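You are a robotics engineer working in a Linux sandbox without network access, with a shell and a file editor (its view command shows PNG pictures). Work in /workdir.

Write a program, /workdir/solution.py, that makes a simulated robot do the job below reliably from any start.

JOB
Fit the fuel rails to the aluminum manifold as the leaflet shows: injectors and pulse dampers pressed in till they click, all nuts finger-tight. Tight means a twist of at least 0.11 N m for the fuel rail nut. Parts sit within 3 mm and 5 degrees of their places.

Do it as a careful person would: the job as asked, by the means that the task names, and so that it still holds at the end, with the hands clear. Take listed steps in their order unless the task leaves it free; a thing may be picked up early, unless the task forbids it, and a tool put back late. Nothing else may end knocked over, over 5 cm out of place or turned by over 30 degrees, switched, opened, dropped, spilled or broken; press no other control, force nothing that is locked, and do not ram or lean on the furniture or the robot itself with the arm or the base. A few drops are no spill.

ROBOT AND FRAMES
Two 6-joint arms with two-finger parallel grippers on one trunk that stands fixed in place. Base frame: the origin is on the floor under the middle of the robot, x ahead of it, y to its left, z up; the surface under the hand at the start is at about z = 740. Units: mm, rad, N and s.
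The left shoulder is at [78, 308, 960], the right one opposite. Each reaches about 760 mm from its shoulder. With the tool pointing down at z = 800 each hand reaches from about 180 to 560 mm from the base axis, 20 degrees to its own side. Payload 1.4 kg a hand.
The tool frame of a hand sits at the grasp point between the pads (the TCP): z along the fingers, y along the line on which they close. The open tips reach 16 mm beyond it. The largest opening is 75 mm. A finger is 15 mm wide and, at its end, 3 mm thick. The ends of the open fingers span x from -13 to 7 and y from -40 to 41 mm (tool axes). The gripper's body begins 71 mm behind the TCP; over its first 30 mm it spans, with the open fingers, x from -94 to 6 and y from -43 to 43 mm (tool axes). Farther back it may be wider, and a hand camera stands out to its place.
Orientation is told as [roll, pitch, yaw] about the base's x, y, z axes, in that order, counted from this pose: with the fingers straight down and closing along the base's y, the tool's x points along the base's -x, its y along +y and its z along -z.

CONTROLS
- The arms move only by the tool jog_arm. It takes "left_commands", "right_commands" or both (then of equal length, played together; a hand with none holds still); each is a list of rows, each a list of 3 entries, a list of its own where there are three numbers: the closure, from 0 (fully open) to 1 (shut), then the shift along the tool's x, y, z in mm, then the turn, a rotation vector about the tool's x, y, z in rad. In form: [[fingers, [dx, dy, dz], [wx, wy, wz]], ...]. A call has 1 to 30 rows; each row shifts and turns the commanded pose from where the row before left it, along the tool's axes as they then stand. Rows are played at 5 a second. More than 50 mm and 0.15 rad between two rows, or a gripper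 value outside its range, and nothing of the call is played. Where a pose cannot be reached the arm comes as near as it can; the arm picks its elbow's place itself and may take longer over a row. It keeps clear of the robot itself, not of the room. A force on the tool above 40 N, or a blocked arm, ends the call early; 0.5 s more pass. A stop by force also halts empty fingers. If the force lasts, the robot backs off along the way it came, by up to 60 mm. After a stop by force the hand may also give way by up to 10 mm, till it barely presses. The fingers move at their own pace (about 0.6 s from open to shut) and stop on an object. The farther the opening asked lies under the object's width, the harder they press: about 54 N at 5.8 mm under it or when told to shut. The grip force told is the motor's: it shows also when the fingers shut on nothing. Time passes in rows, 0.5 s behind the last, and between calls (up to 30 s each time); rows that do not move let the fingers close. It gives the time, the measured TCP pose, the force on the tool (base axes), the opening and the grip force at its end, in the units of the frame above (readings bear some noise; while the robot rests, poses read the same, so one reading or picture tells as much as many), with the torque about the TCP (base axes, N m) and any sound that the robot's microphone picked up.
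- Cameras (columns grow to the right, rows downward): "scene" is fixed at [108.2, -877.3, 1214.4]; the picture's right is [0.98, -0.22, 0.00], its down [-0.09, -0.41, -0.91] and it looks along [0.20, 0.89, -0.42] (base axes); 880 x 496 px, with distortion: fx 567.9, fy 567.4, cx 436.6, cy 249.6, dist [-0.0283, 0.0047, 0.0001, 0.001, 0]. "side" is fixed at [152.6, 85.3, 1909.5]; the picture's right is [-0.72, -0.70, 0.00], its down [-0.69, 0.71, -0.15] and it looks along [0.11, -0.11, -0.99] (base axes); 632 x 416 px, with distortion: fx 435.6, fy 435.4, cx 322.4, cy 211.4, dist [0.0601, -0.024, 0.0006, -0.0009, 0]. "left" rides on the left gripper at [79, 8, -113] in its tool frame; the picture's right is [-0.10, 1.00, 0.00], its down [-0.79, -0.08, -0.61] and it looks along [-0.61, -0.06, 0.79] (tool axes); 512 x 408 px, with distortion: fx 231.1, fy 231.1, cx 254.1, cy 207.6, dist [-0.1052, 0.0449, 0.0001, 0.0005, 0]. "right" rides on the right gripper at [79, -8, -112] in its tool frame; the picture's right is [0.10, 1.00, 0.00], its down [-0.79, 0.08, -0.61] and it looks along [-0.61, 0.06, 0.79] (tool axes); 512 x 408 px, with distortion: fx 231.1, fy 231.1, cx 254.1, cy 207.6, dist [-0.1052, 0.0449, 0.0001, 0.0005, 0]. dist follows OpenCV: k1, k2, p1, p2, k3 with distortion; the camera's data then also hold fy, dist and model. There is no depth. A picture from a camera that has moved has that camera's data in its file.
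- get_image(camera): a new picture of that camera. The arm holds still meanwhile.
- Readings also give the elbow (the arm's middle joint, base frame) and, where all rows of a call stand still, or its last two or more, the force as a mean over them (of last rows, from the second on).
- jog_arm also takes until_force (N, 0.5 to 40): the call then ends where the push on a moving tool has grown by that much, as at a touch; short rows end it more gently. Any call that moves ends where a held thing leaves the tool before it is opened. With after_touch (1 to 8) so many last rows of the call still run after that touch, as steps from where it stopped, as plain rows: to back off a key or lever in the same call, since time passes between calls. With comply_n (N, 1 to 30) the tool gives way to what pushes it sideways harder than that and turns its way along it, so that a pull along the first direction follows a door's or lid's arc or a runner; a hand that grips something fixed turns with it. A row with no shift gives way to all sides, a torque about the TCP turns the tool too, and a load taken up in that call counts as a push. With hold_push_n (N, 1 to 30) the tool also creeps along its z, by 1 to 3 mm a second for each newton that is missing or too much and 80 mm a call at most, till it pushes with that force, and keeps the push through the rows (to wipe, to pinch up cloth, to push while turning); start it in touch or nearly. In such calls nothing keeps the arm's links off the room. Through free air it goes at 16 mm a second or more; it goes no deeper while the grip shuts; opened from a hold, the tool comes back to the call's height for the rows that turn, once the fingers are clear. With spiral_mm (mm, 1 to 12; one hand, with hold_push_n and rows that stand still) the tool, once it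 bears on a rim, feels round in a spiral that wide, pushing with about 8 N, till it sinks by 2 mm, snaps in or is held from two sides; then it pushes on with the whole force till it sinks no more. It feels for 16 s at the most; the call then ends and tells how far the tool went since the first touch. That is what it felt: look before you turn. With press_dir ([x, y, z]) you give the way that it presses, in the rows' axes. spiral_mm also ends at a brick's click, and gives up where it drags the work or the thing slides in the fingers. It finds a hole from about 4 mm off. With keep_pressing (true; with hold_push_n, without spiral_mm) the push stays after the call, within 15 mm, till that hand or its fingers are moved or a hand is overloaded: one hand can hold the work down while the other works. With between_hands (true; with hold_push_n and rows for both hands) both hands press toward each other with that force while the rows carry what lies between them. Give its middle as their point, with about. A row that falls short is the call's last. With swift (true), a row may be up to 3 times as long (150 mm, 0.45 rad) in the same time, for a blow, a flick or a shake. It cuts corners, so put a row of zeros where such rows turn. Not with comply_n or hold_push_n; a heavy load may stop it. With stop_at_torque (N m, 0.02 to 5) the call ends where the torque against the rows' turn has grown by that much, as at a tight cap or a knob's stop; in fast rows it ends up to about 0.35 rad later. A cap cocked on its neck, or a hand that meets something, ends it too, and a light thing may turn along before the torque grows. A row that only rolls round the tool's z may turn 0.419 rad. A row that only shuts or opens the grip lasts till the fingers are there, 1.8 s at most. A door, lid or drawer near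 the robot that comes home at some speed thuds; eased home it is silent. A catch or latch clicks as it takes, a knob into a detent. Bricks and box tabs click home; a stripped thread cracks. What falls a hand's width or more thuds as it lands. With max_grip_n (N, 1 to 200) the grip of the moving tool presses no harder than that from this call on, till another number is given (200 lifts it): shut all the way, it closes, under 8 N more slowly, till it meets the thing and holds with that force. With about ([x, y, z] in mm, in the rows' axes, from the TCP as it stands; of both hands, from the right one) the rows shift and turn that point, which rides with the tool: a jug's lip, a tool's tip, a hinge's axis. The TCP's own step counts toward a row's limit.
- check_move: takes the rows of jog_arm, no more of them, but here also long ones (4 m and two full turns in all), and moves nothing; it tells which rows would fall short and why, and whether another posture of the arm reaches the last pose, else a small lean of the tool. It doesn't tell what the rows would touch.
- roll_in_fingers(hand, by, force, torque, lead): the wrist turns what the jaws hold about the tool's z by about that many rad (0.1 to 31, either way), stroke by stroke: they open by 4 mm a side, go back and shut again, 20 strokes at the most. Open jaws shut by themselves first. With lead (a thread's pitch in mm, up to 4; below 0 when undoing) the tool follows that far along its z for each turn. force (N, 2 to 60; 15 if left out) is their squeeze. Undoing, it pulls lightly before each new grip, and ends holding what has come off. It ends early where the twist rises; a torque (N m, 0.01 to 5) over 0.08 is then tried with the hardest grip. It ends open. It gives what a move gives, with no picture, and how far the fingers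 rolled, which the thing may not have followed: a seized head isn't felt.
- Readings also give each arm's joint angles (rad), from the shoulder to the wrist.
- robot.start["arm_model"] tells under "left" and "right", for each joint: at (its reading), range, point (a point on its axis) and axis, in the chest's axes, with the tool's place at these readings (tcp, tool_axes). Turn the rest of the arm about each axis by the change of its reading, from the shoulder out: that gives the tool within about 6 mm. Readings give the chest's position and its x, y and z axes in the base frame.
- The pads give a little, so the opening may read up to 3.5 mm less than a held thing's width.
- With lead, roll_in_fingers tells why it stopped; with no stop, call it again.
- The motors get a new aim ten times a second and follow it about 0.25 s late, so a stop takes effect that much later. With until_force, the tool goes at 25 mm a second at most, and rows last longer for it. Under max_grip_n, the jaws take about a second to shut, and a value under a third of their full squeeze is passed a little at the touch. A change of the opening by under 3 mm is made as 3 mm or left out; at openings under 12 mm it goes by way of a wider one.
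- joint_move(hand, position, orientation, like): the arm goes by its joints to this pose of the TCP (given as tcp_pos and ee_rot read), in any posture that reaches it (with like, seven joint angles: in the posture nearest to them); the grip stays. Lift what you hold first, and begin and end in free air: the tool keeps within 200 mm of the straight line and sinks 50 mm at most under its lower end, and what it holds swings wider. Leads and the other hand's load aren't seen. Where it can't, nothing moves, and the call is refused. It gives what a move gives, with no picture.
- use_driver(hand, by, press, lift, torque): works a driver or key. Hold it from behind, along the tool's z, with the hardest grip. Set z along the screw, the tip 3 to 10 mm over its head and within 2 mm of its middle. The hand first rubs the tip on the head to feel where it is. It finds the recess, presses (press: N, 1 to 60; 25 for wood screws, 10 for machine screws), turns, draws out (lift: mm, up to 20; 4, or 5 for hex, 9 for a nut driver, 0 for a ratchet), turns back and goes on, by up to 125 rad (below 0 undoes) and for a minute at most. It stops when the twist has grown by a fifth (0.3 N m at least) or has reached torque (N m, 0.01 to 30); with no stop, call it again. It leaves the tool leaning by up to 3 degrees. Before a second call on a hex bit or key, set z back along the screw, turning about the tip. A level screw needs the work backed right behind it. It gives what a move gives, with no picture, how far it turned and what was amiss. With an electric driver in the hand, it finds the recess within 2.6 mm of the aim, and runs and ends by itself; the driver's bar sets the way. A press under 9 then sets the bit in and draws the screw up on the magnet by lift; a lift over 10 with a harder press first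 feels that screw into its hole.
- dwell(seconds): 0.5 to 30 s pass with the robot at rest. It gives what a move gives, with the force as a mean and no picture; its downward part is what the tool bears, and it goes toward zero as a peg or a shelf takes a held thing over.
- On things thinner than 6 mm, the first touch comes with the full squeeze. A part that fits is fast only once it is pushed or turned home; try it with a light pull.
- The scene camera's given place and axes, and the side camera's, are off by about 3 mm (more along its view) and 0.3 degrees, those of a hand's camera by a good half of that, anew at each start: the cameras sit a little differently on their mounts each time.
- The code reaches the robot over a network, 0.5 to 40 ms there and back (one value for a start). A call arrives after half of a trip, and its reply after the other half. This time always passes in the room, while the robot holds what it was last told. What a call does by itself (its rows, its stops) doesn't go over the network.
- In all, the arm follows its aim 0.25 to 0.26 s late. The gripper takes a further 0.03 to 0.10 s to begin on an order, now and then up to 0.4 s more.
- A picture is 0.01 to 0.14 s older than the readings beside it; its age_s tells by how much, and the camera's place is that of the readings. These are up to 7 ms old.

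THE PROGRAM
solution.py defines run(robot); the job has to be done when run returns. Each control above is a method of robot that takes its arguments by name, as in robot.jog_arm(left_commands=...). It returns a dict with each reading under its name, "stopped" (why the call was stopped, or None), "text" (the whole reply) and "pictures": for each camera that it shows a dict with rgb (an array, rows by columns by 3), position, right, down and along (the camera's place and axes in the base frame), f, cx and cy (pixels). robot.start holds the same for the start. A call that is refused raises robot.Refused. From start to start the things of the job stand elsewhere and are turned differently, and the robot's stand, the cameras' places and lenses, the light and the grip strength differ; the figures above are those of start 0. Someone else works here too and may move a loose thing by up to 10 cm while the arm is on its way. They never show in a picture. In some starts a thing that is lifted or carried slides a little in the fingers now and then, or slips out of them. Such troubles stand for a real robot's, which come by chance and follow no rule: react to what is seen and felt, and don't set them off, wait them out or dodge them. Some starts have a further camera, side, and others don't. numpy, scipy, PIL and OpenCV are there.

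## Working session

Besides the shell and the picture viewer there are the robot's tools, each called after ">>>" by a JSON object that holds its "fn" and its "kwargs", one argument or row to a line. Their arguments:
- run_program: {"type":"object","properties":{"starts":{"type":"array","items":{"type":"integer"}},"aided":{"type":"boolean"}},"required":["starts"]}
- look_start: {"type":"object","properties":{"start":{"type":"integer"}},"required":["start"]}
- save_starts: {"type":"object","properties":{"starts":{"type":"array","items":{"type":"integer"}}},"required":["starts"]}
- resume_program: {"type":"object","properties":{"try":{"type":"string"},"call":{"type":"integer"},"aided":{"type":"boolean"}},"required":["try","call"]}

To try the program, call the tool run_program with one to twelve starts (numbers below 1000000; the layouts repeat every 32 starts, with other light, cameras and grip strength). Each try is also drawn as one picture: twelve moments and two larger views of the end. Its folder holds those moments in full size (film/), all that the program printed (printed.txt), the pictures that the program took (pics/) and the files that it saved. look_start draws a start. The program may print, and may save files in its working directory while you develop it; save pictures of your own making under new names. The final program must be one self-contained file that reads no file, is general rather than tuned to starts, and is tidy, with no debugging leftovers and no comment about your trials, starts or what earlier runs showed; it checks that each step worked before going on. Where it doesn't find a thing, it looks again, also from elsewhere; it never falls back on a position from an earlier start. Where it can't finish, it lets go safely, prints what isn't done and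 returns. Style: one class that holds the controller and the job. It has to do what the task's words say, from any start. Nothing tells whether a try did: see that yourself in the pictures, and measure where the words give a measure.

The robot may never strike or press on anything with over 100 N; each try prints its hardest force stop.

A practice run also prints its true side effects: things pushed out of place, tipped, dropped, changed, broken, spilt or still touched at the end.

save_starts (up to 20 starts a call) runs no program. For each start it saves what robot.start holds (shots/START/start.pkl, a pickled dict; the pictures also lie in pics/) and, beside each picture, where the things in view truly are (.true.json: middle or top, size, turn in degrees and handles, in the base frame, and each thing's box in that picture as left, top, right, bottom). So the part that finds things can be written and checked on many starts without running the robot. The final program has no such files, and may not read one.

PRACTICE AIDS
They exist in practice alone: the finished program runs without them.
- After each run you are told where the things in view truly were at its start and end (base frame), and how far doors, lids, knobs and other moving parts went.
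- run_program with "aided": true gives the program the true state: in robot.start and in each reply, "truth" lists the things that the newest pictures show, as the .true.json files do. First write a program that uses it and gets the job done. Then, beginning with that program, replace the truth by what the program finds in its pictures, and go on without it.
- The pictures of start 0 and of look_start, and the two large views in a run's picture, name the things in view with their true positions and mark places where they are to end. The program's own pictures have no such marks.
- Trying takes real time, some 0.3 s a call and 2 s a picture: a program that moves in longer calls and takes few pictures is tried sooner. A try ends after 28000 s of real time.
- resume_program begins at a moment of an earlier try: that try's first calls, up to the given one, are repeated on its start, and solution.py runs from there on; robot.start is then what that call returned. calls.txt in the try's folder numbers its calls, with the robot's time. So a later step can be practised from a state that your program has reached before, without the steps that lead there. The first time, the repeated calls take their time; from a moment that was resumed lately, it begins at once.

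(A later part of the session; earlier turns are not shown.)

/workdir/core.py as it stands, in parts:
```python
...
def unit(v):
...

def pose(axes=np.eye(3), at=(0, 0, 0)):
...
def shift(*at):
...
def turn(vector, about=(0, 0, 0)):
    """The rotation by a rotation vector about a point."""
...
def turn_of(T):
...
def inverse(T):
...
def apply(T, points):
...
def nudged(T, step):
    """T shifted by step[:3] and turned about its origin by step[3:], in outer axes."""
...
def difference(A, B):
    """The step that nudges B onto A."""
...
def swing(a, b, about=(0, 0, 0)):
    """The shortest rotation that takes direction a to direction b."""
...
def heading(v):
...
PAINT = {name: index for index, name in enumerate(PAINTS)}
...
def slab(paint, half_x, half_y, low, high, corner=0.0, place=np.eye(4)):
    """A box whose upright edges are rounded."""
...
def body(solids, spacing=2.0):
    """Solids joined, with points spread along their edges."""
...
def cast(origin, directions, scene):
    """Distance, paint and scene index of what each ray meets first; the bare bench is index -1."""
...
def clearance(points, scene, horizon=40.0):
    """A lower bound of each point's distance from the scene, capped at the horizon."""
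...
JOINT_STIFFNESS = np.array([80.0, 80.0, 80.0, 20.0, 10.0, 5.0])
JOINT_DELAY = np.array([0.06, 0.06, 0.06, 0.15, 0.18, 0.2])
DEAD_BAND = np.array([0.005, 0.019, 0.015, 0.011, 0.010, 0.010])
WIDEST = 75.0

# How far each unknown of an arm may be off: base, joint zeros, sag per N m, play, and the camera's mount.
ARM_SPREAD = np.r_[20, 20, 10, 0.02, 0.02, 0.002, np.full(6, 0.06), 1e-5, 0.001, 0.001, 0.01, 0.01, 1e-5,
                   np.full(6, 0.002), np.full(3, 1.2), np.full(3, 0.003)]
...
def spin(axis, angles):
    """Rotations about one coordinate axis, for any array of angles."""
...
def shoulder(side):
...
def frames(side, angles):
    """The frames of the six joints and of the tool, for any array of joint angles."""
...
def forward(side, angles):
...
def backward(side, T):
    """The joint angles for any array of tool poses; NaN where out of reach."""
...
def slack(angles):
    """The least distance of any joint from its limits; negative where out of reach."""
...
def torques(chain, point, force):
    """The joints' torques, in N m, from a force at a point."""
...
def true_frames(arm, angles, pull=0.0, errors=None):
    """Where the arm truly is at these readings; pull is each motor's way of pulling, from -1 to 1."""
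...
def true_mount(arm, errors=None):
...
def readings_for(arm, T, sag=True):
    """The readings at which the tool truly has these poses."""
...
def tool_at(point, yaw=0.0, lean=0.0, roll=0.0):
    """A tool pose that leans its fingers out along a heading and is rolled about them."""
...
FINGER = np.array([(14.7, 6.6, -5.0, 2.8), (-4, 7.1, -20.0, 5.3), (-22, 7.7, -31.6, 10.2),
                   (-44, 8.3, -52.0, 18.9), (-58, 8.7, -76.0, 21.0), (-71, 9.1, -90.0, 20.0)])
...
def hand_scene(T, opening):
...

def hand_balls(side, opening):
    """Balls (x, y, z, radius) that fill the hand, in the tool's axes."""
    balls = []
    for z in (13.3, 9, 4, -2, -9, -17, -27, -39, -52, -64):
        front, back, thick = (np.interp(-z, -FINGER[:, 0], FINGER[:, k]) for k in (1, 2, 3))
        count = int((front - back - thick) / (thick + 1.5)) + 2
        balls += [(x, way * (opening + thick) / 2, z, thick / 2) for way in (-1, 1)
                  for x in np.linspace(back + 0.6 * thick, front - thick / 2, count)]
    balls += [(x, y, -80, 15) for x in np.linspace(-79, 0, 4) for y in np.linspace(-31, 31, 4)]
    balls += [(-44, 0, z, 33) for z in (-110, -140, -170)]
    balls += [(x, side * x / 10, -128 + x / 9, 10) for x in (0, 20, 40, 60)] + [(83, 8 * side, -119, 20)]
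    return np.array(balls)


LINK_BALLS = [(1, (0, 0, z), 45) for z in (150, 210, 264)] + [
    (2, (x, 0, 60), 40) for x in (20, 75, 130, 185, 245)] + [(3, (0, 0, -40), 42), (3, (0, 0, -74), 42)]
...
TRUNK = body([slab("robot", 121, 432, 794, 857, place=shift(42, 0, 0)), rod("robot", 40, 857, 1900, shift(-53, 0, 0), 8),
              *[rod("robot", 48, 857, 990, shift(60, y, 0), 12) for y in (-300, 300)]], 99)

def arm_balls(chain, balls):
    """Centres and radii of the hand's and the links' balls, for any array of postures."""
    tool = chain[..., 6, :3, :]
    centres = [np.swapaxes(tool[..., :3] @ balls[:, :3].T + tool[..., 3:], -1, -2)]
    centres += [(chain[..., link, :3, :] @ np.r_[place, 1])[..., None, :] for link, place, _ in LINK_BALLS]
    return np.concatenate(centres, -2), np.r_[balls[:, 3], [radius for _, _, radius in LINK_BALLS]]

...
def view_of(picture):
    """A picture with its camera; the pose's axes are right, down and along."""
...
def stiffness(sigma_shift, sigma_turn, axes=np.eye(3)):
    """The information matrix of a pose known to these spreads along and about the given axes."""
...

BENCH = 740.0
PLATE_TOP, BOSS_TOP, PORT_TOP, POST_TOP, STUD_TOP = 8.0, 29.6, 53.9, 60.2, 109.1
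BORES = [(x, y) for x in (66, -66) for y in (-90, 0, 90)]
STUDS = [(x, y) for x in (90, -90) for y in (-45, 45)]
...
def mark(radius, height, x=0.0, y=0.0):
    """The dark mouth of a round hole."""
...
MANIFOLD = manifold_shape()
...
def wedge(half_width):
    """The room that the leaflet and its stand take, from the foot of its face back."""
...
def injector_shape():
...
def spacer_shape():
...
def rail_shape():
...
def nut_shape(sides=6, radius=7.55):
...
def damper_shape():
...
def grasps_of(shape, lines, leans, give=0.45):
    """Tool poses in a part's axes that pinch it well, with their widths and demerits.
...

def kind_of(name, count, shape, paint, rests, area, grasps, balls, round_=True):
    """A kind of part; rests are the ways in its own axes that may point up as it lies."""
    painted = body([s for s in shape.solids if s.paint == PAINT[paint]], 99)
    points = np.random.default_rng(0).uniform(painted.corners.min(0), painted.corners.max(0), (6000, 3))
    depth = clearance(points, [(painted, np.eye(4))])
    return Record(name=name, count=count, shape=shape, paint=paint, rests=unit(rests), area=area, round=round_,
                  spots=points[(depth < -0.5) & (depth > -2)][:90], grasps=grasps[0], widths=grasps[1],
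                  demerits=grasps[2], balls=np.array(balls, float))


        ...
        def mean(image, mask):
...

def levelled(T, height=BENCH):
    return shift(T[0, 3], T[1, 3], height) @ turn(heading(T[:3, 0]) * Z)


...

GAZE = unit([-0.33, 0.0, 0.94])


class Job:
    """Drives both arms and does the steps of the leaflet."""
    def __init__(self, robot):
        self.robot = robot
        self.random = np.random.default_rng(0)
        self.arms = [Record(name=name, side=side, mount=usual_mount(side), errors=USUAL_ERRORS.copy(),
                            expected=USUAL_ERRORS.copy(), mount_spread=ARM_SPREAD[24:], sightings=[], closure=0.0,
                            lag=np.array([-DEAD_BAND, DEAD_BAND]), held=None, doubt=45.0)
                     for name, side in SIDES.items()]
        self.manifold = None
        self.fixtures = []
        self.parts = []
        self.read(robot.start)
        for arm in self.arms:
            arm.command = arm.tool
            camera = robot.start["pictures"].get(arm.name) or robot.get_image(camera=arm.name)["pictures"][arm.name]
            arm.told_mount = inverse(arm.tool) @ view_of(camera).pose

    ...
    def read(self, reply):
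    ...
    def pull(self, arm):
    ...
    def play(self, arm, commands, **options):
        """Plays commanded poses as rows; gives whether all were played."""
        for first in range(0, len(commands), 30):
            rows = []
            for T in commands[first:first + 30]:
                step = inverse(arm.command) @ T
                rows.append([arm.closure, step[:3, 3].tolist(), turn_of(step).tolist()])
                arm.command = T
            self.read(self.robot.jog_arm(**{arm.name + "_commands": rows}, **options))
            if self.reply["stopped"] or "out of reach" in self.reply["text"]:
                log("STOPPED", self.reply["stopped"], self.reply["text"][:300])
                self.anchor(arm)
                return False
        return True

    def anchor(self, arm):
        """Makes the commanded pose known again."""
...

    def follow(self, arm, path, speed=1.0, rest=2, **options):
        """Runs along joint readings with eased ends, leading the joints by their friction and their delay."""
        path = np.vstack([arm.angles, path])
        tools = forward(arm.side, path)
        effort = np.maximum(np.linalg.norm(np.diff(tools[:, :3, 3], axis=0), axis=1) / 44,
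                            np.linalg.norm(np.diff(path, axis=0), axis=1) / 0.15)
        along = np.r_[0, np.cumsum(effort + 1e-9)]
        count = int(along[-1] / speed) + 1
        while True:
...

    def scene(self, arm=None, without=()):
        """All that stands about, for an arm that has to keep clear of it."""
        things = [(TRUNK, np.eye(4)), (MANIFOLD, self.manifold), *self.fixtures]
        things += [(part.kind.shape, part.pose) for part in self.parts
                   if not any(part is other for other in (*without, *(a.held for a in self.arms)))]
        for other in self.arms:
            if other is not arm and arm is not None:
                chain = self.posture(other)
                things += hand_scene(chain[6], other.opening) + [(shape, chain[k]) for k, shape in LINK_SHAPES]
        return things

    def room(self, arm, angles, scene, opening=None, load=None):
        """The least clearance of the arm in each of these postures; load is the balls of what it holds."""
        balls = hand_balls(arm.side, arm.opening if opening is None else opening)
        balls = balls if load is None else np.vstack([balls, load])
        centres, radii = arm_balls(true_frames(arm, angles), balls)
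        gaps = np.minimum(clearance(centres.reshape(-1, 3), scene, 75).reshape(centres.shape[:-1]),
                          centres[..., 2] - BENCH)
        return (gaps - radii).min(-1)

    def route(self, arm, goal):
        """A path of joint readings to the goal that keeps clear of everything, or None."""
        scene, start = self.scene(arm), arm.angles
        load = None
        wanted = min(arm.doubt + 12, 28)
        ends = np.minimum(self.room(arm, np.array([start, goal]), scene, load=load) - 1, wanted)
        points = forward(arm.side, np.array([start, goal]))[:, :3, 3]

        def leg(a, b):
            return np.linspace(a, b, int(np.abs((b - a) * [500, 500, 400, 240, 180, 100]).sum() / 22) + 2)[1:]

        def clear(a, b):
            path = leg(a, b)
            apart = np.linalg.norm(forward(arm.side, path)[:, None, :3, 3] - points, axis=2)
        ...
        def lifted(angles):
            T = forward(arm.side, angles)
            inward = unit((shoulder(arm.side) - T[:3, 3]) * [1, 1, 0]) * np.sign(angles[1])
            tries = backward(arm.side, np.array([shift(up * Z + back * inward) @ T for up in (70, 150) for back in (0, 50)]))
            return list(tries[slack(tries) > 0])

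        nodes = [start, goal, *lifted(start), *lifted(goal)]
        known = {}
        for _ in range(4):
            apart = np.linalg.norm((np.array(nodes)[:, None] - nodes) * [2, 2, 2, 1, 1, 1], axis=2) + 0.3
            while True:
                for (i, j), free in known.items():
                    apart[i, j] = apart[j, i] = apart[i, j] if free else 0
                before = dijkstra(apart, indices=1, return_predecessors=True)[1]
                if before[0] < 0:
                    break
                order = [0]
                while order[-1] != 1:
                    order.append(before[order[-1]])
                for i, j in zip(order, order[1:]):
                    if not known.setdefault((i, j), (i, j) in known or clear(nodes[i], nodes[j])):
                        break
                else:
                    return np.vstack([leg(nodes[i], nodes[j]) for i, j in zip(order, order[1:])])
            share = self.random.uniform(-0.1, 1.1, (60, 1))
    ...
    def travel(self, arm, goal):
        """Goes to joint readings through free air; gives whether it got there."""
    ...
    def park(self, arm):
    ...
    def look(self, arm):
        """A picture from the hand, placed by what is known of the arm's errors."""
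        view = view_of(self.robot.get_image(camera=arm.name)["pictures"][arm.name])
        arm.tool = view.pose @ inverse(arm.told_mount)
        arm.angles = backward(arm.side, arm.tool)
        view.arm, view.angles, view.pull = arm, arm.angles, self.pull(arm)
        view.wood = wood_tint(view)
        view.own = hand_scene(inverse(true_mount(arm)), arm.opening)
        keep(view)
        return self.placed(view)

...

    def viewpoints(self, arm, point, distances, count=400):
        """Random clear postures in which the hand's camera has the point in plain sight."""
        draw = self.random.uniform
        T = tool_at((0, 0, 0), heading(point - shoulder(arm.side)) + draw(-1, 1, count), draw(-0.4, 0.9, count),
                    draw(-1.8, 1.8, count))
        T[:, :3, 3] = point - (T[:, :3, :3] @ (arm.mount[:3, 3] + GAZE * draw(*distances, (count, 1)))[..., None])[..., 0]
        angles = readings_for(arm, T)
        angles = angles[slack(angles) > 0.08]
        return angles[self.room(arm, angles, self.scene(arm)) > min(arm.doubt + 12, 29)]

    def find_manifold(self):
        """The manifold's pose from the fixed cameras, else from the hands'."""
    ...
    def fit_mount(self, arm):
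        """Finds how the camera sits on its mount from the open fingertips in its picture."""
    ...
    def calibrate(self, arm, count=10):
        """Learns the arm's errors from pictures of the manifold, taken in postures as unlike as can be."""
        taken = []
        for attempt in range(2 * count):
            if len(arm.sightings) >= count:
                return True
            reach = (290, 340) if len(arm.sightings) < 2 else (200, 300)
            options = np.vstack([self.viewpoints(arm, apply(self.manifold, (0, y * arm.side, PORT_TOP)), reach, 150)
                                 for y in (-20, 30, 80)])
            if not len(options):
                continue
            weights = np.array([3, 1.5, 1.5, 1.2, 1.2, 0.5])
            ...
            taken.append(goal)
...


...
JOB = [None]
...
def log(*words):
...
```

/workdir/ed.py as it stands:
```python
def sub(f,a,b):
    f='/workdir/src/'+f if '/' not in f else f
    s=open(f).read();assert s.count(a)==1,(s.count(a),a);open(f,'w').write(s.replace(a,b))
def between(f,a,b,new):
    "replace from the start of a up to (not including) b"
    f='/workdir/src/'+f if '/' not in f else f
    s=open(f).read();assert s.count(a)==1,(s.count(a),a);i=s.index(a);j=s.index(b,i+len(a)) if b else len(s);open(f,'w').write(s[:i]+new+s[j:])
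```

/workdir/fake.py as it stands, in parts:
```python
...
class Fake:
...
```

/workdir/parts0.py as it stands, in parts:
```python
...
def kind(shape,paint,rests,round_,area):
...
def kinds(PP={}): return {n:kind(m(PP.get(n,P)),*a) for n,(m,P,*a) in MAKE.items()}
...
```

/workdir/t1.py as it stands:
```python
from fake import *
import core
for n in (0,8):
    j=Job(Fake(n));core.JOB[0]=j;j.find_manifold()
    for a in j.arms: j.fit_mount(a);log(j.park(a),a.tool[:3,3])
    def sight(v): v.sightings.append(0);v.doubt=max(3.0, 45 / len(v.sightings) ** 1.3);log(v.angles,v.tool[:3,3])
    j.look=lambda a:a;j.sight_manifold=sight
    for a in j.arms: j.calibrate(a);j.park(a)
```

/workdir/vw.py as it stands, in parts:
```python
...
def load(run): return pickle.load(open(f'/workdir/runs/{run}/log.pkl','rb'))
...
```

```bash
cd /workdir; python - <<'E'
from ed import *
between('b_arm.py','def hand_balls(side, opening):','LINK_BALLS =','''def finger_balls():
    """Balls (x, y, z, radius) that fill the finger on the +y side, from its face outward."""
    balls = []
    for z in (13.3, 9, 4, -2, -9, -17, -27, -39, -52, -64):
        front, back, thick = (np.interp(-z, -FINGER[:, 0], FINGER[:, k]) for k in (1, 2, 3))
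        count = int((front - back - thick) / (thick + 1.5)) + 2
        balls += [(x, thick / 2, z, thick / 2) for x in np.linspace(back + 0.6 * thick, front - thick / 2, count)]
    return np.array(balls)


FINGER_BALLS = finger_balls()
HAND_BALLS = np.vstack([FINGER_BALLS * [1, -1, 1, 1], FINGER_BALLS,
                        [(x, y, -80, 15) for x in np.linspace(-79, 0, 4) for y in np.linspace(-31, 31, 4)],
                        [(-44, 0, z, 33) for z in (-110, -140, -170)],
                        [(x, x / 10, -128 + x / 9, 10) for x in (0, 20, 40, 60)], [(83, 8, -119, 20)]])
BALL_TRAVEL = np.sign(HAND_BALLS[:, 1]) * (np.arange(len(HAND_BALLS)) < 2 * len(FINGER_BALLS)) / 2
''')
between('b_arm.py','def arm_balls(',None,'''def arm_balls(side, chain, opening, load=np.zeros((0, 4))):
    """Centres and radii of the balls of an arm and its load, for any array of postures.

    The radii hold a margin that grows with the distance from the fingertips.
    """
    hand = (HAND_BALLS[:, :3] + np.multiply.outer(np.multiply.outer(opening, BALL_TRAVEL), Y)) * [1, side, 1]
    axes, origin = np.swapaxes(chain[..., 6, :3, :3], -1, -2), chain[..., 6, None, :3, 3]
    centres = [hand @ axes + origin, load[:, :3] @ axes + origin]
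    centres += [(chain[..., link, :3, :] @ np.r_[place, 1])[..., None, :] for link, place, _ in LINK_BALLS]
    margin = 0.045 * np.maximum(np.linalg.norm(HAND_BALLS[:, :3], axis=1) - 15, 0)
    return np.concatenate(centres, -2), np.r_[HAND_BALLS[:, 3] + margin, load[:, 3], [r for _, _, r in LINK_BALLS]]


def room_for(arm, angles, scene, opening, load=np.zeros((0, 4)), horizon=30.0):
    """The least clearance of an arm from a scene, from the bench and from the trunk, in each of these postures."""
    centres, radii = arm_balls(arm.side, true_frames(arm, angles), opening, load)
    gaps = centres[..., 2] - BENCH - radii
    for group in (radii < 12, radii >= 12):
        points = centres[..., group, :]
        gap = clearance(points.reshape(-1, 3), scene, horizon + radii[group].max()).reshape(points.shape[:-1])
        gaps[..., group] = np.minimum(gaps[..., group], gap - radii[group])
    told = arm_balls(arm.side, frames(arm.side, angles), opening, load)[0]
    guard = clearance(told.reshape(-1, 3), [(TRUNK, np.eye(4))], 90).reshape(gaps.shape) - radii - TRUNK_GUARD
    return np.minimum(np.minimum(gaps, guard).min(-1), horizon)
''')
sub('b_arm.py','WIDEST = 75.0\n','WIDEST = 75.0\nTRUNK_GUARD = 3.0\nBENCH = 740.0\n')
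sub('d_parts.py','BENCH = 740.0\n','')
between('d_parts.py','def kind_of(',None,'''def kind_of(name, count, shape, paint, rests, area, grasps, balls, twins=(np.eye(4),)):
    """A kind of part. Rests are the ways in its own axes that may point up as it lies; twins leave it alike."""
    painted = body([s for s in shape.solids if s.paint == PAINT[paint]], 99)
    points = np.random.default_rng(0).uniform(painted.corners.min(0), painted.corners.max(0), (6000, 3))
    depth = clearance(points, [(painted, np.eye(4))])
    return Record(name=name, count=count, shape=shape, paint=paint, rests=unit(rests), area=area, round=len(twins) > 1,
                  spots=points[(depth < -0.5) & (depth > -2)][:90], grasps=grasps[0], widths=grasps[1],
                  demerits=grasps[2], balls=np.array(balls, float), twins=np.array(twins))


SPINS = spin(2, np.radians(np.arange(0, 360, 15)))
LEANS = sorted({way * lean for lean in (0, 12, 24, 33, 40, 45, 50, 57, 66, 78, 90) for way in (-1, 1)})
ALL_ROUND = sorted({half + lean for lean in LEANS for half in (0, 180)} - {270})


def part_kinds():
    injector, spacer, rail, nut, damper = injector_shape(), spacer_shape(), rail_shape(), nut_shape(), damper_shape()
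    tube = [shift(x, 0, 22.7) @ spin(0, np.radians(tilt)) @ half for x in (-68, -20, 0, 20, 68)
            for tilt in range(-48, 49, 8) for half in SPINS[::12]]
    return {kind.name: kind for kind in [
        kind_of("injector", 6, injector, "teal", [(-0.16, 1, -0.02), (-0.16, -1, -0.02)], 550,
                grasps_of(injector, [shift(0, 0, z) @ T for z in (30, 42.8) for T in SPINS], LEANS),
                [(0, 0, z, 8) for z in range(8, 60, 8)] + [(14, 0, 43, 8)]),
        kind_of("spacer", 4, spacer, "black", [Z, X], 300,
                grasps_of(spacer, [shift(0, 0, z) for z in (18.5, 28)], LEANS),
                [(0, 0, z, 7.6) for z in (7.6, 15, 22, 29.4)], [*SPINS, *(turn(np.pi * X, 18.5 * Z) @ SPINS)]),
        kind_of("rail", 2, rail, "red", [Z], 3000, grasps_of(rail, tube, (-40, -28, -14, 0, 14, 28, 40)),
                [(x, 0, 22.7, 9) for x in range(-122, 130, 13)] + [(x, 0, 10, 10) for x in (-90, 0, 90)]
                + [(x, -26, 29.6, 9) for x in (-45, 45)] + [(118, 0, 34, 9)]),
        kind_of("nut", 4, nut, "brass", [Z, -Z, (1, 0, 0.14)], 150,
                grasps_of(nut_shape(24, 7.1), [shift(0, 0, z) for z in (3.5, 7.3, 9.5)], ALL_ROUND, 1.1),
                [(0, 0, 5.4, 8)], SPINS),
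        kind_of("damper", 2, damper, "brass", [Z, -Z, X], 600, grasps_of(damper, [shift(0, 0, 17.5)], ALL_ROUND),
                [(0, 0, 17, 15), (0, 0, 4, 4)], SPINS)]}


def board(half_x, half_y, height, usual, holes):
    """A wooden tray with its holes (x, y, radius), and its usual place beside the manifold."""
    shape = body([slab("wood", half_x, half_y, 0, height, 4), *[mark(r, height, x, y) for x, y, r in holes]], 3)
    return Record(shape=shape, half=np.array([half_x, half_y]), height=height, usual=usual, holes=np.array(holes))


RACK = board(89, 70, 22.4, (-15, 286.5), [(x, y, 7.6) for x in (-58, 0, 58) for y in (-31, 31)])
TRAY = board(95, 97.5, 16, (-15, -299.5), [(x, y, 8.7) for x in (62, 7.5) for y in (60.5, 8)]
             + [(x, -54, 5.5) for x in (65.5, 1.5)])
COLLAR = 14.4
RAIL_FOOT = POST_TOP + 37 - 28.3


def seats():
    """Where each part belongs, in the manifold's axes, and how far it has to be lowered into its place."""
    rails = [shift(66, 0, RAIL_FOOT) @ spin(2, np.pi / 2), shift(-66, 0, RAIL_FOOT) @ spin(2, -np.pi / 2)]
    places = {"injector": ([shift(x, y, BOSS_TOP - COLLAR) @ spin(2, -np.pi / 2) for x, y in BORES], COLLAR),
              "spacer": ([shift(x, y, POST_TOP) for x, y in STUDS], STUD_TOP - POST_TOP),
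              "rail": (rails, 12.0),
              "nut": ([shift(x, y, STUD_TOP - 2) for x, y in STUDS], 2.0),
              "damper": ([T @ shift(118, 0, 41.8 - 9.9) for T in rails], 9.9)}
    return {name: [Record(place=T, depth=depth, part=None) for T in poses] for name, (poses, depth) in places.items()}
''')
E
cat > src/f_plan.py <<'E'


# ---------------------------------------------------------------------------
# Planning: the cheapest chain of grasps and set-downs that takes a part to its seat
# ---------------------------------------------------------------------------

PLAY = 9.0       # how much wider than the part the fingers stand as they come and go
STAND_OFF = 30.0  # how far back along the fingers they come from
HOVER = 12.0     # how high a part hangs over the mouth of its place


def site(T, depth=0.0, toll=0.0, seat=None):
    """A pose in which a part can be taken or left."""
    return Record(pose=T, depth=depth, toll=toll, seat=seat)


def strain(angles):
    """The demerit of postures near a joint's limit or with the elbow nearly straight."""
    return 1.5 * np.exp(-np.maximum(slack(angles), 0) / 0.06) + 2 * np.maximum(-0.6 - angles[..., 2], 0)


def approach_poses(tools, depth):
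    """For each grasping tool pose: itself, the stand-off behind it, and two on its way up."""
    rises = np.zeros((2, len(tools), 4, 4))
    rises[..., 2, 3] = np.multiply.outer([0.5, 1.0], depth + HOVER + 4)
    return np.stack([tools, tools @ shift(0, 0, -STAND_OFF), *(tools + rises)])


def possible_holds(arms, kind, sites, grasps):
    """All ways of holding the part at each site that an arm can reach with the hand above the bench."""
    poses = (np.array([s.pose for s in sites])[:, None] @ kind.twins).reshape(-1, 4, 4)
    ups = poses[:, 2, :3]
    slope = 0.78 if kind.name == "rail" else 0.02 if kind.round else 0.3
    slope = np.where(np.isin(np.arange(len(poses)) // len(kind.twins), (0, 1)), max(slope, 0.14), slope)
    rows, grasp = np.nonzero((ups @ grasps[:, :3, 2].T < -0.38) & (np.abs(ups @ grasps[:, :3, 1].T) < slope[:, None]))
    tools = poses[rows] @ grasps[grasp]
    edge = HAND_BALLS[np.abs(HAND_BALLS[:, 0] + 20) > 10]
    above = (tools[:, 2, ::2] @ edge[:, :3:2].T - edge[:, 3]).min(1) + tools[:, 2, 3] > BENCH + 0.5
    rows, grasp, tools = rows[above], grasp[above], tools[above]
    found = []
    for index, arm in enumerate(arms):
        angles = readings_for(arm, tools, sag=False)
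        able = slack(angles) > 0
        found.append((rows[able], grasp[able], np.full(able.sum(), index), strain(angles[able])))
    rows, grasp, arm, cost = map(np.concatenate, zip(*found))
    return Record(poses=poses, rows=rows, site=rows // len(kind.twins), grasp=grasp, arm=arm, cost=cost)


def plan_moves(arms, kind, sites, scene, held=None):
    """The cheapest way from sites[0] to sites[1], as a cost and a list of holds that take and leave in turn.

    With held, an arm's index and its present grasp, the way begins in that hand instead.
    """
    grasps, widths, demerits = kind.grasps, kind.widths, kind.demerits
    if held:
        grasps, widths, demerits = np.r_[grasps, [held[1]]], np.r_[widths, held[2]], np.r_[demerits, 0]
    h = possible_holds(arms, kind, sites, grasps)
    hold, depth = h.grasp * len(arms) + h.arm, np.array([s.depth for s in sites])[h.site]
    cost = h.cost + 1.5 + demerits[h.grasp] + np.array([s.toll for s in sites])[h.site] / 2
    present = (len(grasps) - 1) * len(arms) + held[0] if held else None
    if held:
        cost[(h.site == 0) | ((h.grasp == len(grasps) - 1) & (hold != present))] = np.inf
    checked = np.isinf(cost)

    def distances(source, allowed, first_hold=None):
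        to_site, to_hold = np.full(len(sites), np.inf), np.full(len(grasps) * len(arms), np.inf)
        if first_hold is None:
            to_site[source] = 0
        else:
            to_hold[first_hold] = 0
        for _ in range(5):
            np.minimum.at(to_hold, hold, np.where(allowed, to_site[h.site] + cost, np.inf))
            np.minimum.at(to_site, h.site, to_hold[hold] + cost)
        return to_site, to_hold

    while True:
        (out_site, out_hold), (back_site, back_hold) = distances(0, h.site != 1, present), distances(1, h.site != 0)
        if np.isinf(out_site[1]):
            return np.inf, []
        taking, leaving = cost + back_hold[hold], cost + back_site[h.site]
        chain = [] if held else [np.argmin(np.where(h.site == 0, taking, np.inf))]
        while len(chain) < 1 or len(chain) % 2 != bool(held) or h.site[chain[-1]] != 1:
            if len(chain) % 2 != bool(held):
                chain.append(np.argmin(np.where(hold == (hold[chain[-1]] if chain else present), leaving, np.inf)))
            else:
                chain.append(np.argmin(np.where(h.site == h.site[chain[-1]], taking, np.inf)))
        if checked[chain].all():
            return out_site[1], [Record(arm=arms[h.arm[k]], site=sites[h.site[k]], pose=h.poses[h.rows[k]],
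                                        grasp=grasps[h.grasp[k]], width=widths[h.grasp[k]]) for k in chain]
        through = np.where(checked, np.inf, np.minimum(out_site[h.site] + taking, out_hold[hold] + leaving))
        batch = np.union1d(np.argsort(through)[:120], chain)
        batch = batch[~checked[batch]]
        checked[batch] = True
        for index, arm in enumerate(arms):
            rows = batch[h.arm[batch] == index]
            angles = readings_for(arm, approach_poses(h.poses[h.rows[rows]] @ grasps[h.grasp[rows]], depth[rows]))
            able = (slack(angles) > 0).all(0)
            cost[rows[~able]] = np.inf
            rows, angles = rows[able], angles[:, able]
            if len(rows):
                gap = room_for(arm, angles, scene, widths[h.grasp[rows]] + PLAY, horizon=8).min(0)
                least = np.where(hold[rows] == present, -1.5, 0.3)
                cost[rows] += np.where(gap > least, 1.5 * np.exp(-gap / 2), np.inf) + 0.3 * strain(angles[1:]).max(0)
E
cat > t2.py <<'E'
from fake import *
import core
MAN={0:(400,50),1:(400,-50),2:(400,50),3:(400,0),4:(500,50),5:(450,100),6:(400,0),7:(400,0),8:(550,-100),9:(550,50),10:(400,-100),11:(500,-100),12:(450,0),13:(400,50),14:(550,100),15:(450,50),16:(500,0),17:(400,0),18:(450,0),19:(500,-100),20:(400,-100),21:(400,50),22:(400,100),23:(450,-100),24:(450,100),25:(400,-50),26:(400,100),27:(450,0),28:(450,50),29:(500,50),30:(400,-50),31:(550,100)}
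K=part_kinds()
if __name__=='__main__':
  for xy in ((400,0),(400,100),(450,0),(500,0),(500,-100),(550,50),(550,-100),(550,100)):
    j=Job(Fake(0));M=shift(*xy,740);S=seats();scene=[(TRUNK,np.eye(4)),(MANIFOLD,M),(wedge(400),M@shift(170,0,0))];line=f'{xy} '
    for n,k in K.items():
        line+=' '+n[:3]+':'
        for s in S[n]:
            T=M@s.place;h=possible_holds(j.arms,k,[site(T)],k.grasps);best=(99,'-')
            for i,a in enumerate(j.arms):
                m=h.arm==i
                if not m.any(): continue
                tools=h.poses[h.rows[m]]@k.grasps[h.grasp[m]];an=readings_for(a,approach_poses(tools,np.full(m.sum(),s.depth)));ok=(slack(an)>0).all(0)
                if not ok.any(): continue
                gap=room_for(a,an[:,ok],scene,k.widths[h.grasp[m]][ok]+PLAY,horizon=8).min(0);lean=np.degrees(np.arccos(-tools[ok][:,2,2]))[gap>.3]
                if len(lean): best=min(best,(round(lean.min()),f'{a.name[0]}{round(lean.min())}-{round(lean.max())}'))
            line+=' '+best[1];scene.append((k.shape,T))
    print(line)
E
export OMP_NUM_THREADS=1; time python t2.py
```

```text
(400, 0)  inj: r0-66 l0-57 l0-66 l0-40 l0-40 l0-66 spa: r0-66 l0-66 l0-66 l0-66 rai: l0-59 l0-59 nut: r0-66 l0-66 l0-66 l0-66 dam: l0-66 l0-66
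(400, 100)  inj: l0-66 l0-57 l0-66 l0-45 l0-40 l0-66 spa: l0-57 l0-66 l0-66 l0-66 rai: l0-59 l0-54 nut: l0-66 l0-66 l0-66 l0-66 dam: l0-66 l0-66
(450, 0)  inj: r0-66 l12-57 l0-66 l0-66 l0-66 l0-66 spa: r12-66 l12-66 l0-66 l0-66 rai: l0-59 l0-59 nut: r12-66 l12-66 l0-66 l0-66 dam: l0-66 r0-66
(500, 0)  inj: r12-66 l33-57 l12-66 r0-66 l0-66 l0-66 spa: r33-66 l33-66 l0-66 l0-66 rai: l8-59 l0-59 nut: r33-66 l33-66 l0-66 l0-66 dam: l12-66 r0-66
(500, -100)  inj: r0-66 r24-45 r24-57 r0-66 r0-66 l0-66 spa: r24-66 r33-57 r0-66 l0-66 rai: r8-59 r0-59 nut: r12-66 r33-66 r0-66 l0-66 dam: l33-66 r0-66
(550, 50)  inj: r33-66 l33-57 l24-66 r0-66 l12-66 l0-66 spa: l45-57 l40-66 l0-66 l0-66 rai: l16-59 l0-59 nut: l45-66 l40-66 l0-66 l0-66 dam: l24-66 r0-66
(550, -100)  inj: r24-66 r33-45 l40-66 r0-66 r0-66 l0-66 spa: r33-66 r40-57 r0-66 r0-66 rai: r16-59 r0-59 nut: r33-66 r40-66 r0-66 r0-66 dam: l40-66 r0-66
(550, 100)  inj: l40-66 l33-57 l24-66 l12-66 l0-66 l0-66 spa: l40-57 l33-66 l0-66 l0-66 rai: l16-59 l0-59 nut: l40-66 l33-66 l0-66 l0-66 dam: l24-66 r0-66
real	2m2.994s
user	1m42.273s
sys	0m14.449s
```

```bash
cd /workdir
python - <<'E'
from ed import *
between('g_job.py','    def follow(self','    def scene(self','''    def follow(self, arm, path, speed=1.0, rest=2, push=None, **options):
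        """Runs along joint readings with eased ends, leading the joints by their friction and their delay.

        push is a force that the tool is to exert at the end, built up along the way.
        """
        path = np.vstack([arm.angles, path])
        effort = np.maximum(np.linalg.norm(np.diff(forward(arm.side, path)[:, :3, 3], axis=0), axis=1) / 44,
                            np.linalg.norm(np.diff(path, axis=0), axis=1) / 0.15)
        along = np.r_[0, np.cumsum(effort + 1e-9)]
        resting = np.nan_to_num(backward(arm.side, arm.command) - arm.angles).clip(*arm.lag)
        count = int(along[-1] / speed) + 1
        while True:
            pace = np.minimum(np.minimum(np.arange(1, count + 1), np.arange(count, 0, -1)), 3.0)
            share = np.r_[0, np.cumsum(pace) / pace.sum(), np.ones(rest)]
            angles = np.stack([np.interp(share * along[-1], along, column) for column in path.T], 1)
            steps, ways = np.diff(angles, axis=0), [np.zeros(6)]
            for step in steps:
                ways.append(np.where(np.abs(step) > 1e-4, np.sign(step), ways[-1]))
            lead = np.choose(np.array(ways[1:], int) + 1, [arm.lag[0], resting, arm.lag[1]])
            ahead = np.vstack([steps[1:], np.zeros(6)])
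            lead += 5 * JOINT_DELAY * np.sign(steps) * np.minimum(np.abs(steps), np.abs(ahead)) * (steps * ahead > 0)
            commands = forward(arm.side, angles[1:] + lead)
            rows = np.array([difference(B, A) for A, B in zip([arm.command, *commands], commands)])
            sizes = np.maximum(np.linalg.norm(rows[:, :3], axis=1) / 49, np.linalg.norm(rows[:, 3:], axis=1) / 0.148)
            if sizes[1:].max(initial=0) < 1:
                break
            count += 1 + count // 12
        first = [nudged(arm.command, rows[0] * k / (int(sizes[0]) + 1)) for k in range(1, int(sizes[0]) + 1)]
        arm.ways = ways[-1]
        return self.play(arm, first + list(commands), **options)

    def learn_lag(self, arm):
        """Takes what the joints now trail by as their friction in the ways they last went."""
        trail = np.nan_to_num(backward(arm.side, arm.command) - arm.angles)
        for row, way in enumerate((-1, 1)):
            arm.lag[row] = np.where(arm.ways == way, way * np.clip(way * trail, 0.1 * DEAD_BAND, 2.2 * DEAD_BAND),
                                    arm.lag[row])

    def readings_along(self, arm, target):
        """Joint readings along the straight way from the tool's true pose to a target."""
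        start = self.tool(arm)
        step = difference(target, start)
        count = int(np.linalg.norm(step[:3]) / 8 + np.linalg.norm(step[3:]) / 0.05) + 1
        angles = readings_for(arm, np.array([nudged(start, step * k / count) for k in range(count + 1)]))
        moving = np.abs(angles[-1] - angles[0]) > FINEST
        return np.where(moving, arm.angles + angles[1:] - angles[0]
                        + arm.errors[18:24] * (self.pull(arm) - np.sign(angles[-1] - angles[-2])), arm.angles)

    def glide(self, arm, target, speed=0.3, rest=1):
        """Moves the tool straight to a pose."""
        path = self.readings_along(arm, target)
        return bool((slack(path) > -0.025).all()) and self.follow(arm, path, speed, rest)

    def settle(self, arm, target, tolerance=0.5, point=(0, 0, 0), tries=6):
        """Glides to a pose through free air and corrects till a point of the tool is within tolerance."""
        for attempt in range(tries):
            if not self.glide(arm, target):
                return False
            self.learn_lag(arm)
            tool = self.tool(arm)
            miss = apply(target, point) - apply(tool, point)
            log("      settle", miss, difference(target, tool)[3:] * 57, arm.ways, (readings_for(arm, target) - readings_for(arm, tool)) * 1000)
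            if np.linalg.norm(miss) < tolerance * (1 + 0.15 * attempt) and np.linalg.norm(difference(target, tool)[3:]) < 0.02:
                break
        return True

    def bear(self, arm, goal, force, rows=4, point=(0, 0, 0), **options):
        """Commands the tool at a pose to push with a force at one of its points, building up over some rows."""
        angles = readings_for(arm, goal)
        bend = torques(frames(arm.side, angles), apply(forward(arm.side, angles), point), force) / JOINT_STIFFNESS
        start = backward(arm.side, arm.command)
        end = angles + bend + arm.lag.mean(0)
        return self.play(arm, forward(arm.side, np.linspace(start, end, rows + 1)[1:]), **options)

    def grip(self, arm, opening, **options):
        arm.closure = float(np.clip(1 - opening / WIDEST, 0, 1))
        return self.play(arm, [arm.command] * 2, **options)

''')
sub('g_job.py','GAZE = unit([-0.33, 0.0, 0.94])\n','GAZE = unit([-0.33, 0.0, 0.94])\nFINEST = np.array([0.0004, 0.0005, 0.0006, 0.001, 0.0015, 0.004])\n')
sub('g_job.py','log("STOPPED", self.reply["stopped"], self.reply["text"][:300])\n                self.anchor(arm)','log("STOPPED")\n                self.anchor(arm)')
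between('g_job.py','    def room(self','    def route(self','''    def room(self, arm, angles, scene):
        """The least clearance of an arm, with what it holds, in each of these postures."""
        load = np.zeros((0, 4))
        if arm.held:
            balls = arm.held.kind.balls
            load = np.c_[apply(inverse(arm.grasp), balls[:, :3]), balls[:, 3]]
        return room_for(arm, angles, scene, max(arm.opening, WIDEST * (1 - arm.closure)), load)

''')
s=open('src/g_job.py').read().replace(', load=load','').replace('        load = None\n','');open('src/g_job.py','w').write(s)
sub('g_job.py','wanted = min(arm.doubt + 12, 28)','wanted = min(arm.doubt + 10, 28)')
sub('g_job.py','''        view = view_of(self.robot.get_image(camera=arm.name)["pictures"][arm.name])
        arm.tool = view.pose @ inverse(arm.told_mount)
''','''        for _ in range(4):
            view = view_of(self.robot.get_image(camera=arm.name)["pictures"][arm.name])
            drift = difference(view.pose @ inverse(arm.told_mount), arm.tool)
            arm.tool = view.pose @ inverse(arm.told_mount)
            if np.linalg.norm(drift[:3]) < 0.7:
                break
            log("   drift", drift[:3])
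            self.play(arm, [arm.command])
''')
sub('g_job.py','view.own = hand_scene(inverse(true_mount(arm)), arm.opening)','view.opening = arm.opening\n        view.own = hand_scene(inverse(true_mount(arm)), arm.opening)')
sub('g_job.py','''        angles = angles[slack(angles) > 0.08]
        return angles[self.room(arm, angles, self.scene(arm)) > min(arm.doubt + 12, 29)]''','''        able = (slack(angles) > 0.08) & (angles[:, 2] > -0.85)
        rays = apply(np.eye(4), (T[able] @ arm.mount)[:, :3, 3]) - point
        scene = self.scene(arm, without)
        angles = angles[able][cast(point, unit(rays), scene)[0] > np.linalg.norm(rays, axis=1)]
        return angles[self.room(arm, angles, self.scene(arm)) > min(arm.doubt + 10, 29)]''')
sub('g_job.py','def viewpoints(self, arm, point, distances, count=400):','def viewpoints(self, arm, point, distances, count=400, without=()):')
sub('g_job.py','apply(self.manifold, (0, y * arm.side, PORT_TOP))','apply(self.manifold, (0, y * arm.side, PORT_TOP + 1))')
sub('e_finder.py','def levelled(','''def resting_prior(T, kind, across=6.0):
    """What is known of a part that rests: its height and tilt well, its place and heading roughly."""
    return stiffness([across, across, 1.2], [0.025, 0.025, 0.3])


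def laid(kind, T):
    """The exact resting pose that is nearest to T, with the same middle."""
    up = T[2, :3]
    if kind.round:
        T = T @ spin(2, heading(up) if abs(up[2]) < 0.9 else 0.0)
    rest = kind.rests[np.argmax(kind.rests @ T[2, :3])]
    return swing(T[:3, :3] @ rest, Z, apply(T, kind.shape.middle)) @ T


def levelled(''')
E
cat > spy.py <<'E'
from dev import *
import core,os,traceback,re
cv2.setNumThreads(1)
STD=re.compile(r'^(clock|left_|right_|chest)')
class Spy:
    def __init__(s,robot,calls=0): s.robot=robot;s.start=robot.start;s.Refused=robot.Refused;s.calls=calls;s.truth=robot.start.get('truth')
    def __getattr__(s,name):
        def f(**k):
            s.calls+=1
            try: r=getattr(s.robot,name)(**k)
            except s.Refused as e: core.log('REFUSED',name,e);raise
            if r.get('truth'): s.truth=r['truth']
            t=' / '.join(l for l in r['text'].split('\n') if l.strip() and not STD.match(l))
            if name!='get_image' and t: core.log(f'#{s.calls}',name,r['stopped'],'>>',t[:420])
            return r
        return f
def slim(v): return Record(**{**{k:x for k,x in vars(v).items() if k not in('likeness','own','arm')},'image':v.image.astype(np.float16),'name':v.arm.name})
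class P(pickle.Pickler):
    def persistent_id(s,o): return s.ids.get(id(o))
def consts(j): return {**{'kind'+n:k for n,k in j.kinds.items()},'RACK':RACK,'TRAY':TRAY}
def checkpoint(j,tag=''):
    with open(f'state{j.robot.calls}.pkl','wb') as f:
        p=P(f);p.ids={id(o):n for n,o in consts(j).items()};p.dump({k:v for k,v in vars(j).items() if k not in('robot','kinds','reply')})
    core.log('CHECKPOINT',j.robot.calls,tag)
def restore(robot,run,call,cls=None):
    j=(cls or Job).__new__(cls or Job);j.kinds=part_kinds();u=pickle.Unpickler(open(f'/workdir/runs/{run}/state{call}.pkl','rb'));u.persistent_load=consts(j).get
    vars(j).update(u.load());j.reply={'clock':0};core.JOB[0]=j
    if robot is not None: j.robot=Spy(robot,call);j.reply=robot.start
    return j
def finish(j):
    for a in j.arms: a.held=None
    pickle.dump((j.arms,j.manifold,[slim(v) for v in core.KEPT]),open('views.pkl','wb'))
def start_no(): return int(re.findall(r'start(\d+)',os.getcwd())[-1])
E
python - <<'E'
from ed import *
sub('g_job.py','        self.manifold = None\n','        self.kinds = part_kinds()\n        self.seats = seats()\n        self.manifold = None\n')
E
cat > exp.py <<'E'
from spy import *
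def run(robot):
    j=Job(Spy(robot));core.JOB[0]=j
    try:
        j.find_manifold()
        for a in j.arms: j.fit_mount(a);j.park(a)
        for a in j.arms: j.calibrate(a);j.park(a)
        checkpoint(j)
        a=j.arms[0];rng=np.random.default_rng(1)
        for p,lean in (((350,250,860),.2),((520,200,900),.7),((300,400,830),0)):
            T=tool_at(p,heading(np.array(p)-shoulder(1)),lean,.4);j.travel(a,readings_for(a,T))
            for k in range(3):
                log('A');T2=nudged(T,np.r_[rng.normal(0,3,3),rng.normal(0,.02,3)]);j.settle(a,T2)
                log('down');j.settle(a,shift(0,0,-15)@T2);log('down');j.settle(a,shift(0,0,-30)@T2)
        # how near to the shelf does the robot let the tool come?
        j.travel(a,readings_for(a,tool_at((260,200,900),0,0,0)))
        for name,T,d in (('camera to edge',tool_at((300,200,735),0,0,0),-X),('side to edge',tool_at((260,200,770),0,0,1.57),-X),('side to edge',tool_at((260,200,830),0,0,-1.57),-X),('tips on top',tool_at((120,80,930),0,0,-.6),-Z),('camera on top',tool_at((240,200,810),0,0,0),-Z)):
            out=[]
            for lo in (0,):
                Ts=[T]+[shift(d*4*k)@T for k in range(1,29)];c=a.command;rows=[]
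                for q in Ts: s=inverse(c)@q;rows.append([0,s[:3,3].tolist(),turn_of(s).tolist()]);c=q
                r=robot.check_move(left_commands=rows);an=backward(1,np.array(Ts));cen,rad=arm_balls(1,frames(1,an),75.)
                print(name,r['text'][:330],(clearance(cen.reshape(-1,3),[(TRUNK,np.eye(4))],120).reshape(len(Ts),-1)-rad).min(1).round())
    except Exception: traceback.print_exc()
    finish(j)
E
(for i in $(seq 1 6); do sleep 12; top -bn1 | head -12 | tail -6; done > top.txt 2>&1 &) ; export OMP_NUM_THREADS=1; python t1.py | tail -3
```

```text
   84     6 [ 0.04  0.11  0.86 -1.72  0.46  1.84] [ 468.61 -249.28  886.37]
   87     6 [-0.01  0.65 -0.13 -0.68  0.83  1.74] [ 526.33 -208.58  889.88]
   90     6 [ 0.12  0.2   0.29 -0.94  0.26  1.88] [ 491.19 -247.48  938.33]
```

>>> {"fn": "run_program", "kwargs": {
  "starts": [0]
}}

```text
start 0: the program ran to its end; ended at 280 s after 251 calls; force stops 0; side effects: none; picture: runs/010_start0/film.png
truly, at the start (base frame, mm): rail spacer middle [225.0, -273.0, 758.0], turned 24.0 degrees; rail spacer middle [182.0, -139.0, 758.0], turned -68.0 degrees; rail spacer middle [273.0, -24.0, 758.0], turned 93.0 degrees; rail spacer middle [511.0, -248.0, 758.0], turned 125.0 degrees; fuel rail middle [210.0, 196.0, 761.0], turned -94.0 degrees; fuel rail middle [230.0, -103.0, 761.0], turned -90.0 degrees; fuel injector middle [480.0, 485.0, 749.0], turned -16.0 degrees; fuel injector middle [571.0, 298.0, 749.0], turned 160.0 degrees; fuel injector middle [303.0, 241.0, 749.0], turned 75.0 degrees; fuel injector middle [385.0, 305.0, 780.0], turned -90.0 degrees; fuel injector middle [278.0, 370.0, 749.0], turned -32.0 degrees; fuel injector middle [370.0, 472.0, 749.0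], turned -8.0 degrees; fuel rail nut middle [280.0, -394.0, 745.0], turned -89.0 degrees; fuel rail nut middle [319.0, -246.0, 761.0], turned -76.0 degrees; fuel rail nut middle [314.0, -395.0, 745.0], turned -66.0 degrees; fuel rail nut middle [337.0, -125.0, 745.0], turned -96.0 degrees
truly, at the end (base frame, mm): rail spacer middle [225.0, -273.0, 758.0], turned 24.0 degrees; rail spacer middle [182.0, -139.0, 758.0], turned -68.0 degrees; rail spacer middle [273.0, -24.0, 758.0], turned 93.0 degrees; rail spacer middle [511.0, -248.0, 758.0], turned 125.0 degrees; fuel rail middle [210.0, 196.0, 761.0], turned -94.0 degrees; fuel rail middle [230.0, -103.0, 761.0], turned -90.0 degrees; fuel injector middle [480.0, 485.0, 749.0], turned -16.0 degrees; fuel injector middle [571.0, 298.0, 749.0], turned 160.0 degrees; fuel injector middle [303.0, 241.0, 749.0], turned 75.0 degrees; fuel injector middle [385.0, 305.0, 780.0], turned -90.0 degrees; fuel injector middle [274.0, 461.0, 749.0], turned -35.0 degrees; fuel injector middle [370.0, 472.0, 749.0], turned -8.0 degrees; fuel rail nut middle [280.0, -394.0, 745.0], turned -89.0 degrees; fuel rail nut middle [319.0, -246.0, 761.0], turned -76.0 degrees; fuel rail nut middle [314.0, -395.0, 745.0], turned -66.0 degrees; fuel rail nut middle [337.0, -125.0, 745.0], turned -96.0 degrees
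```

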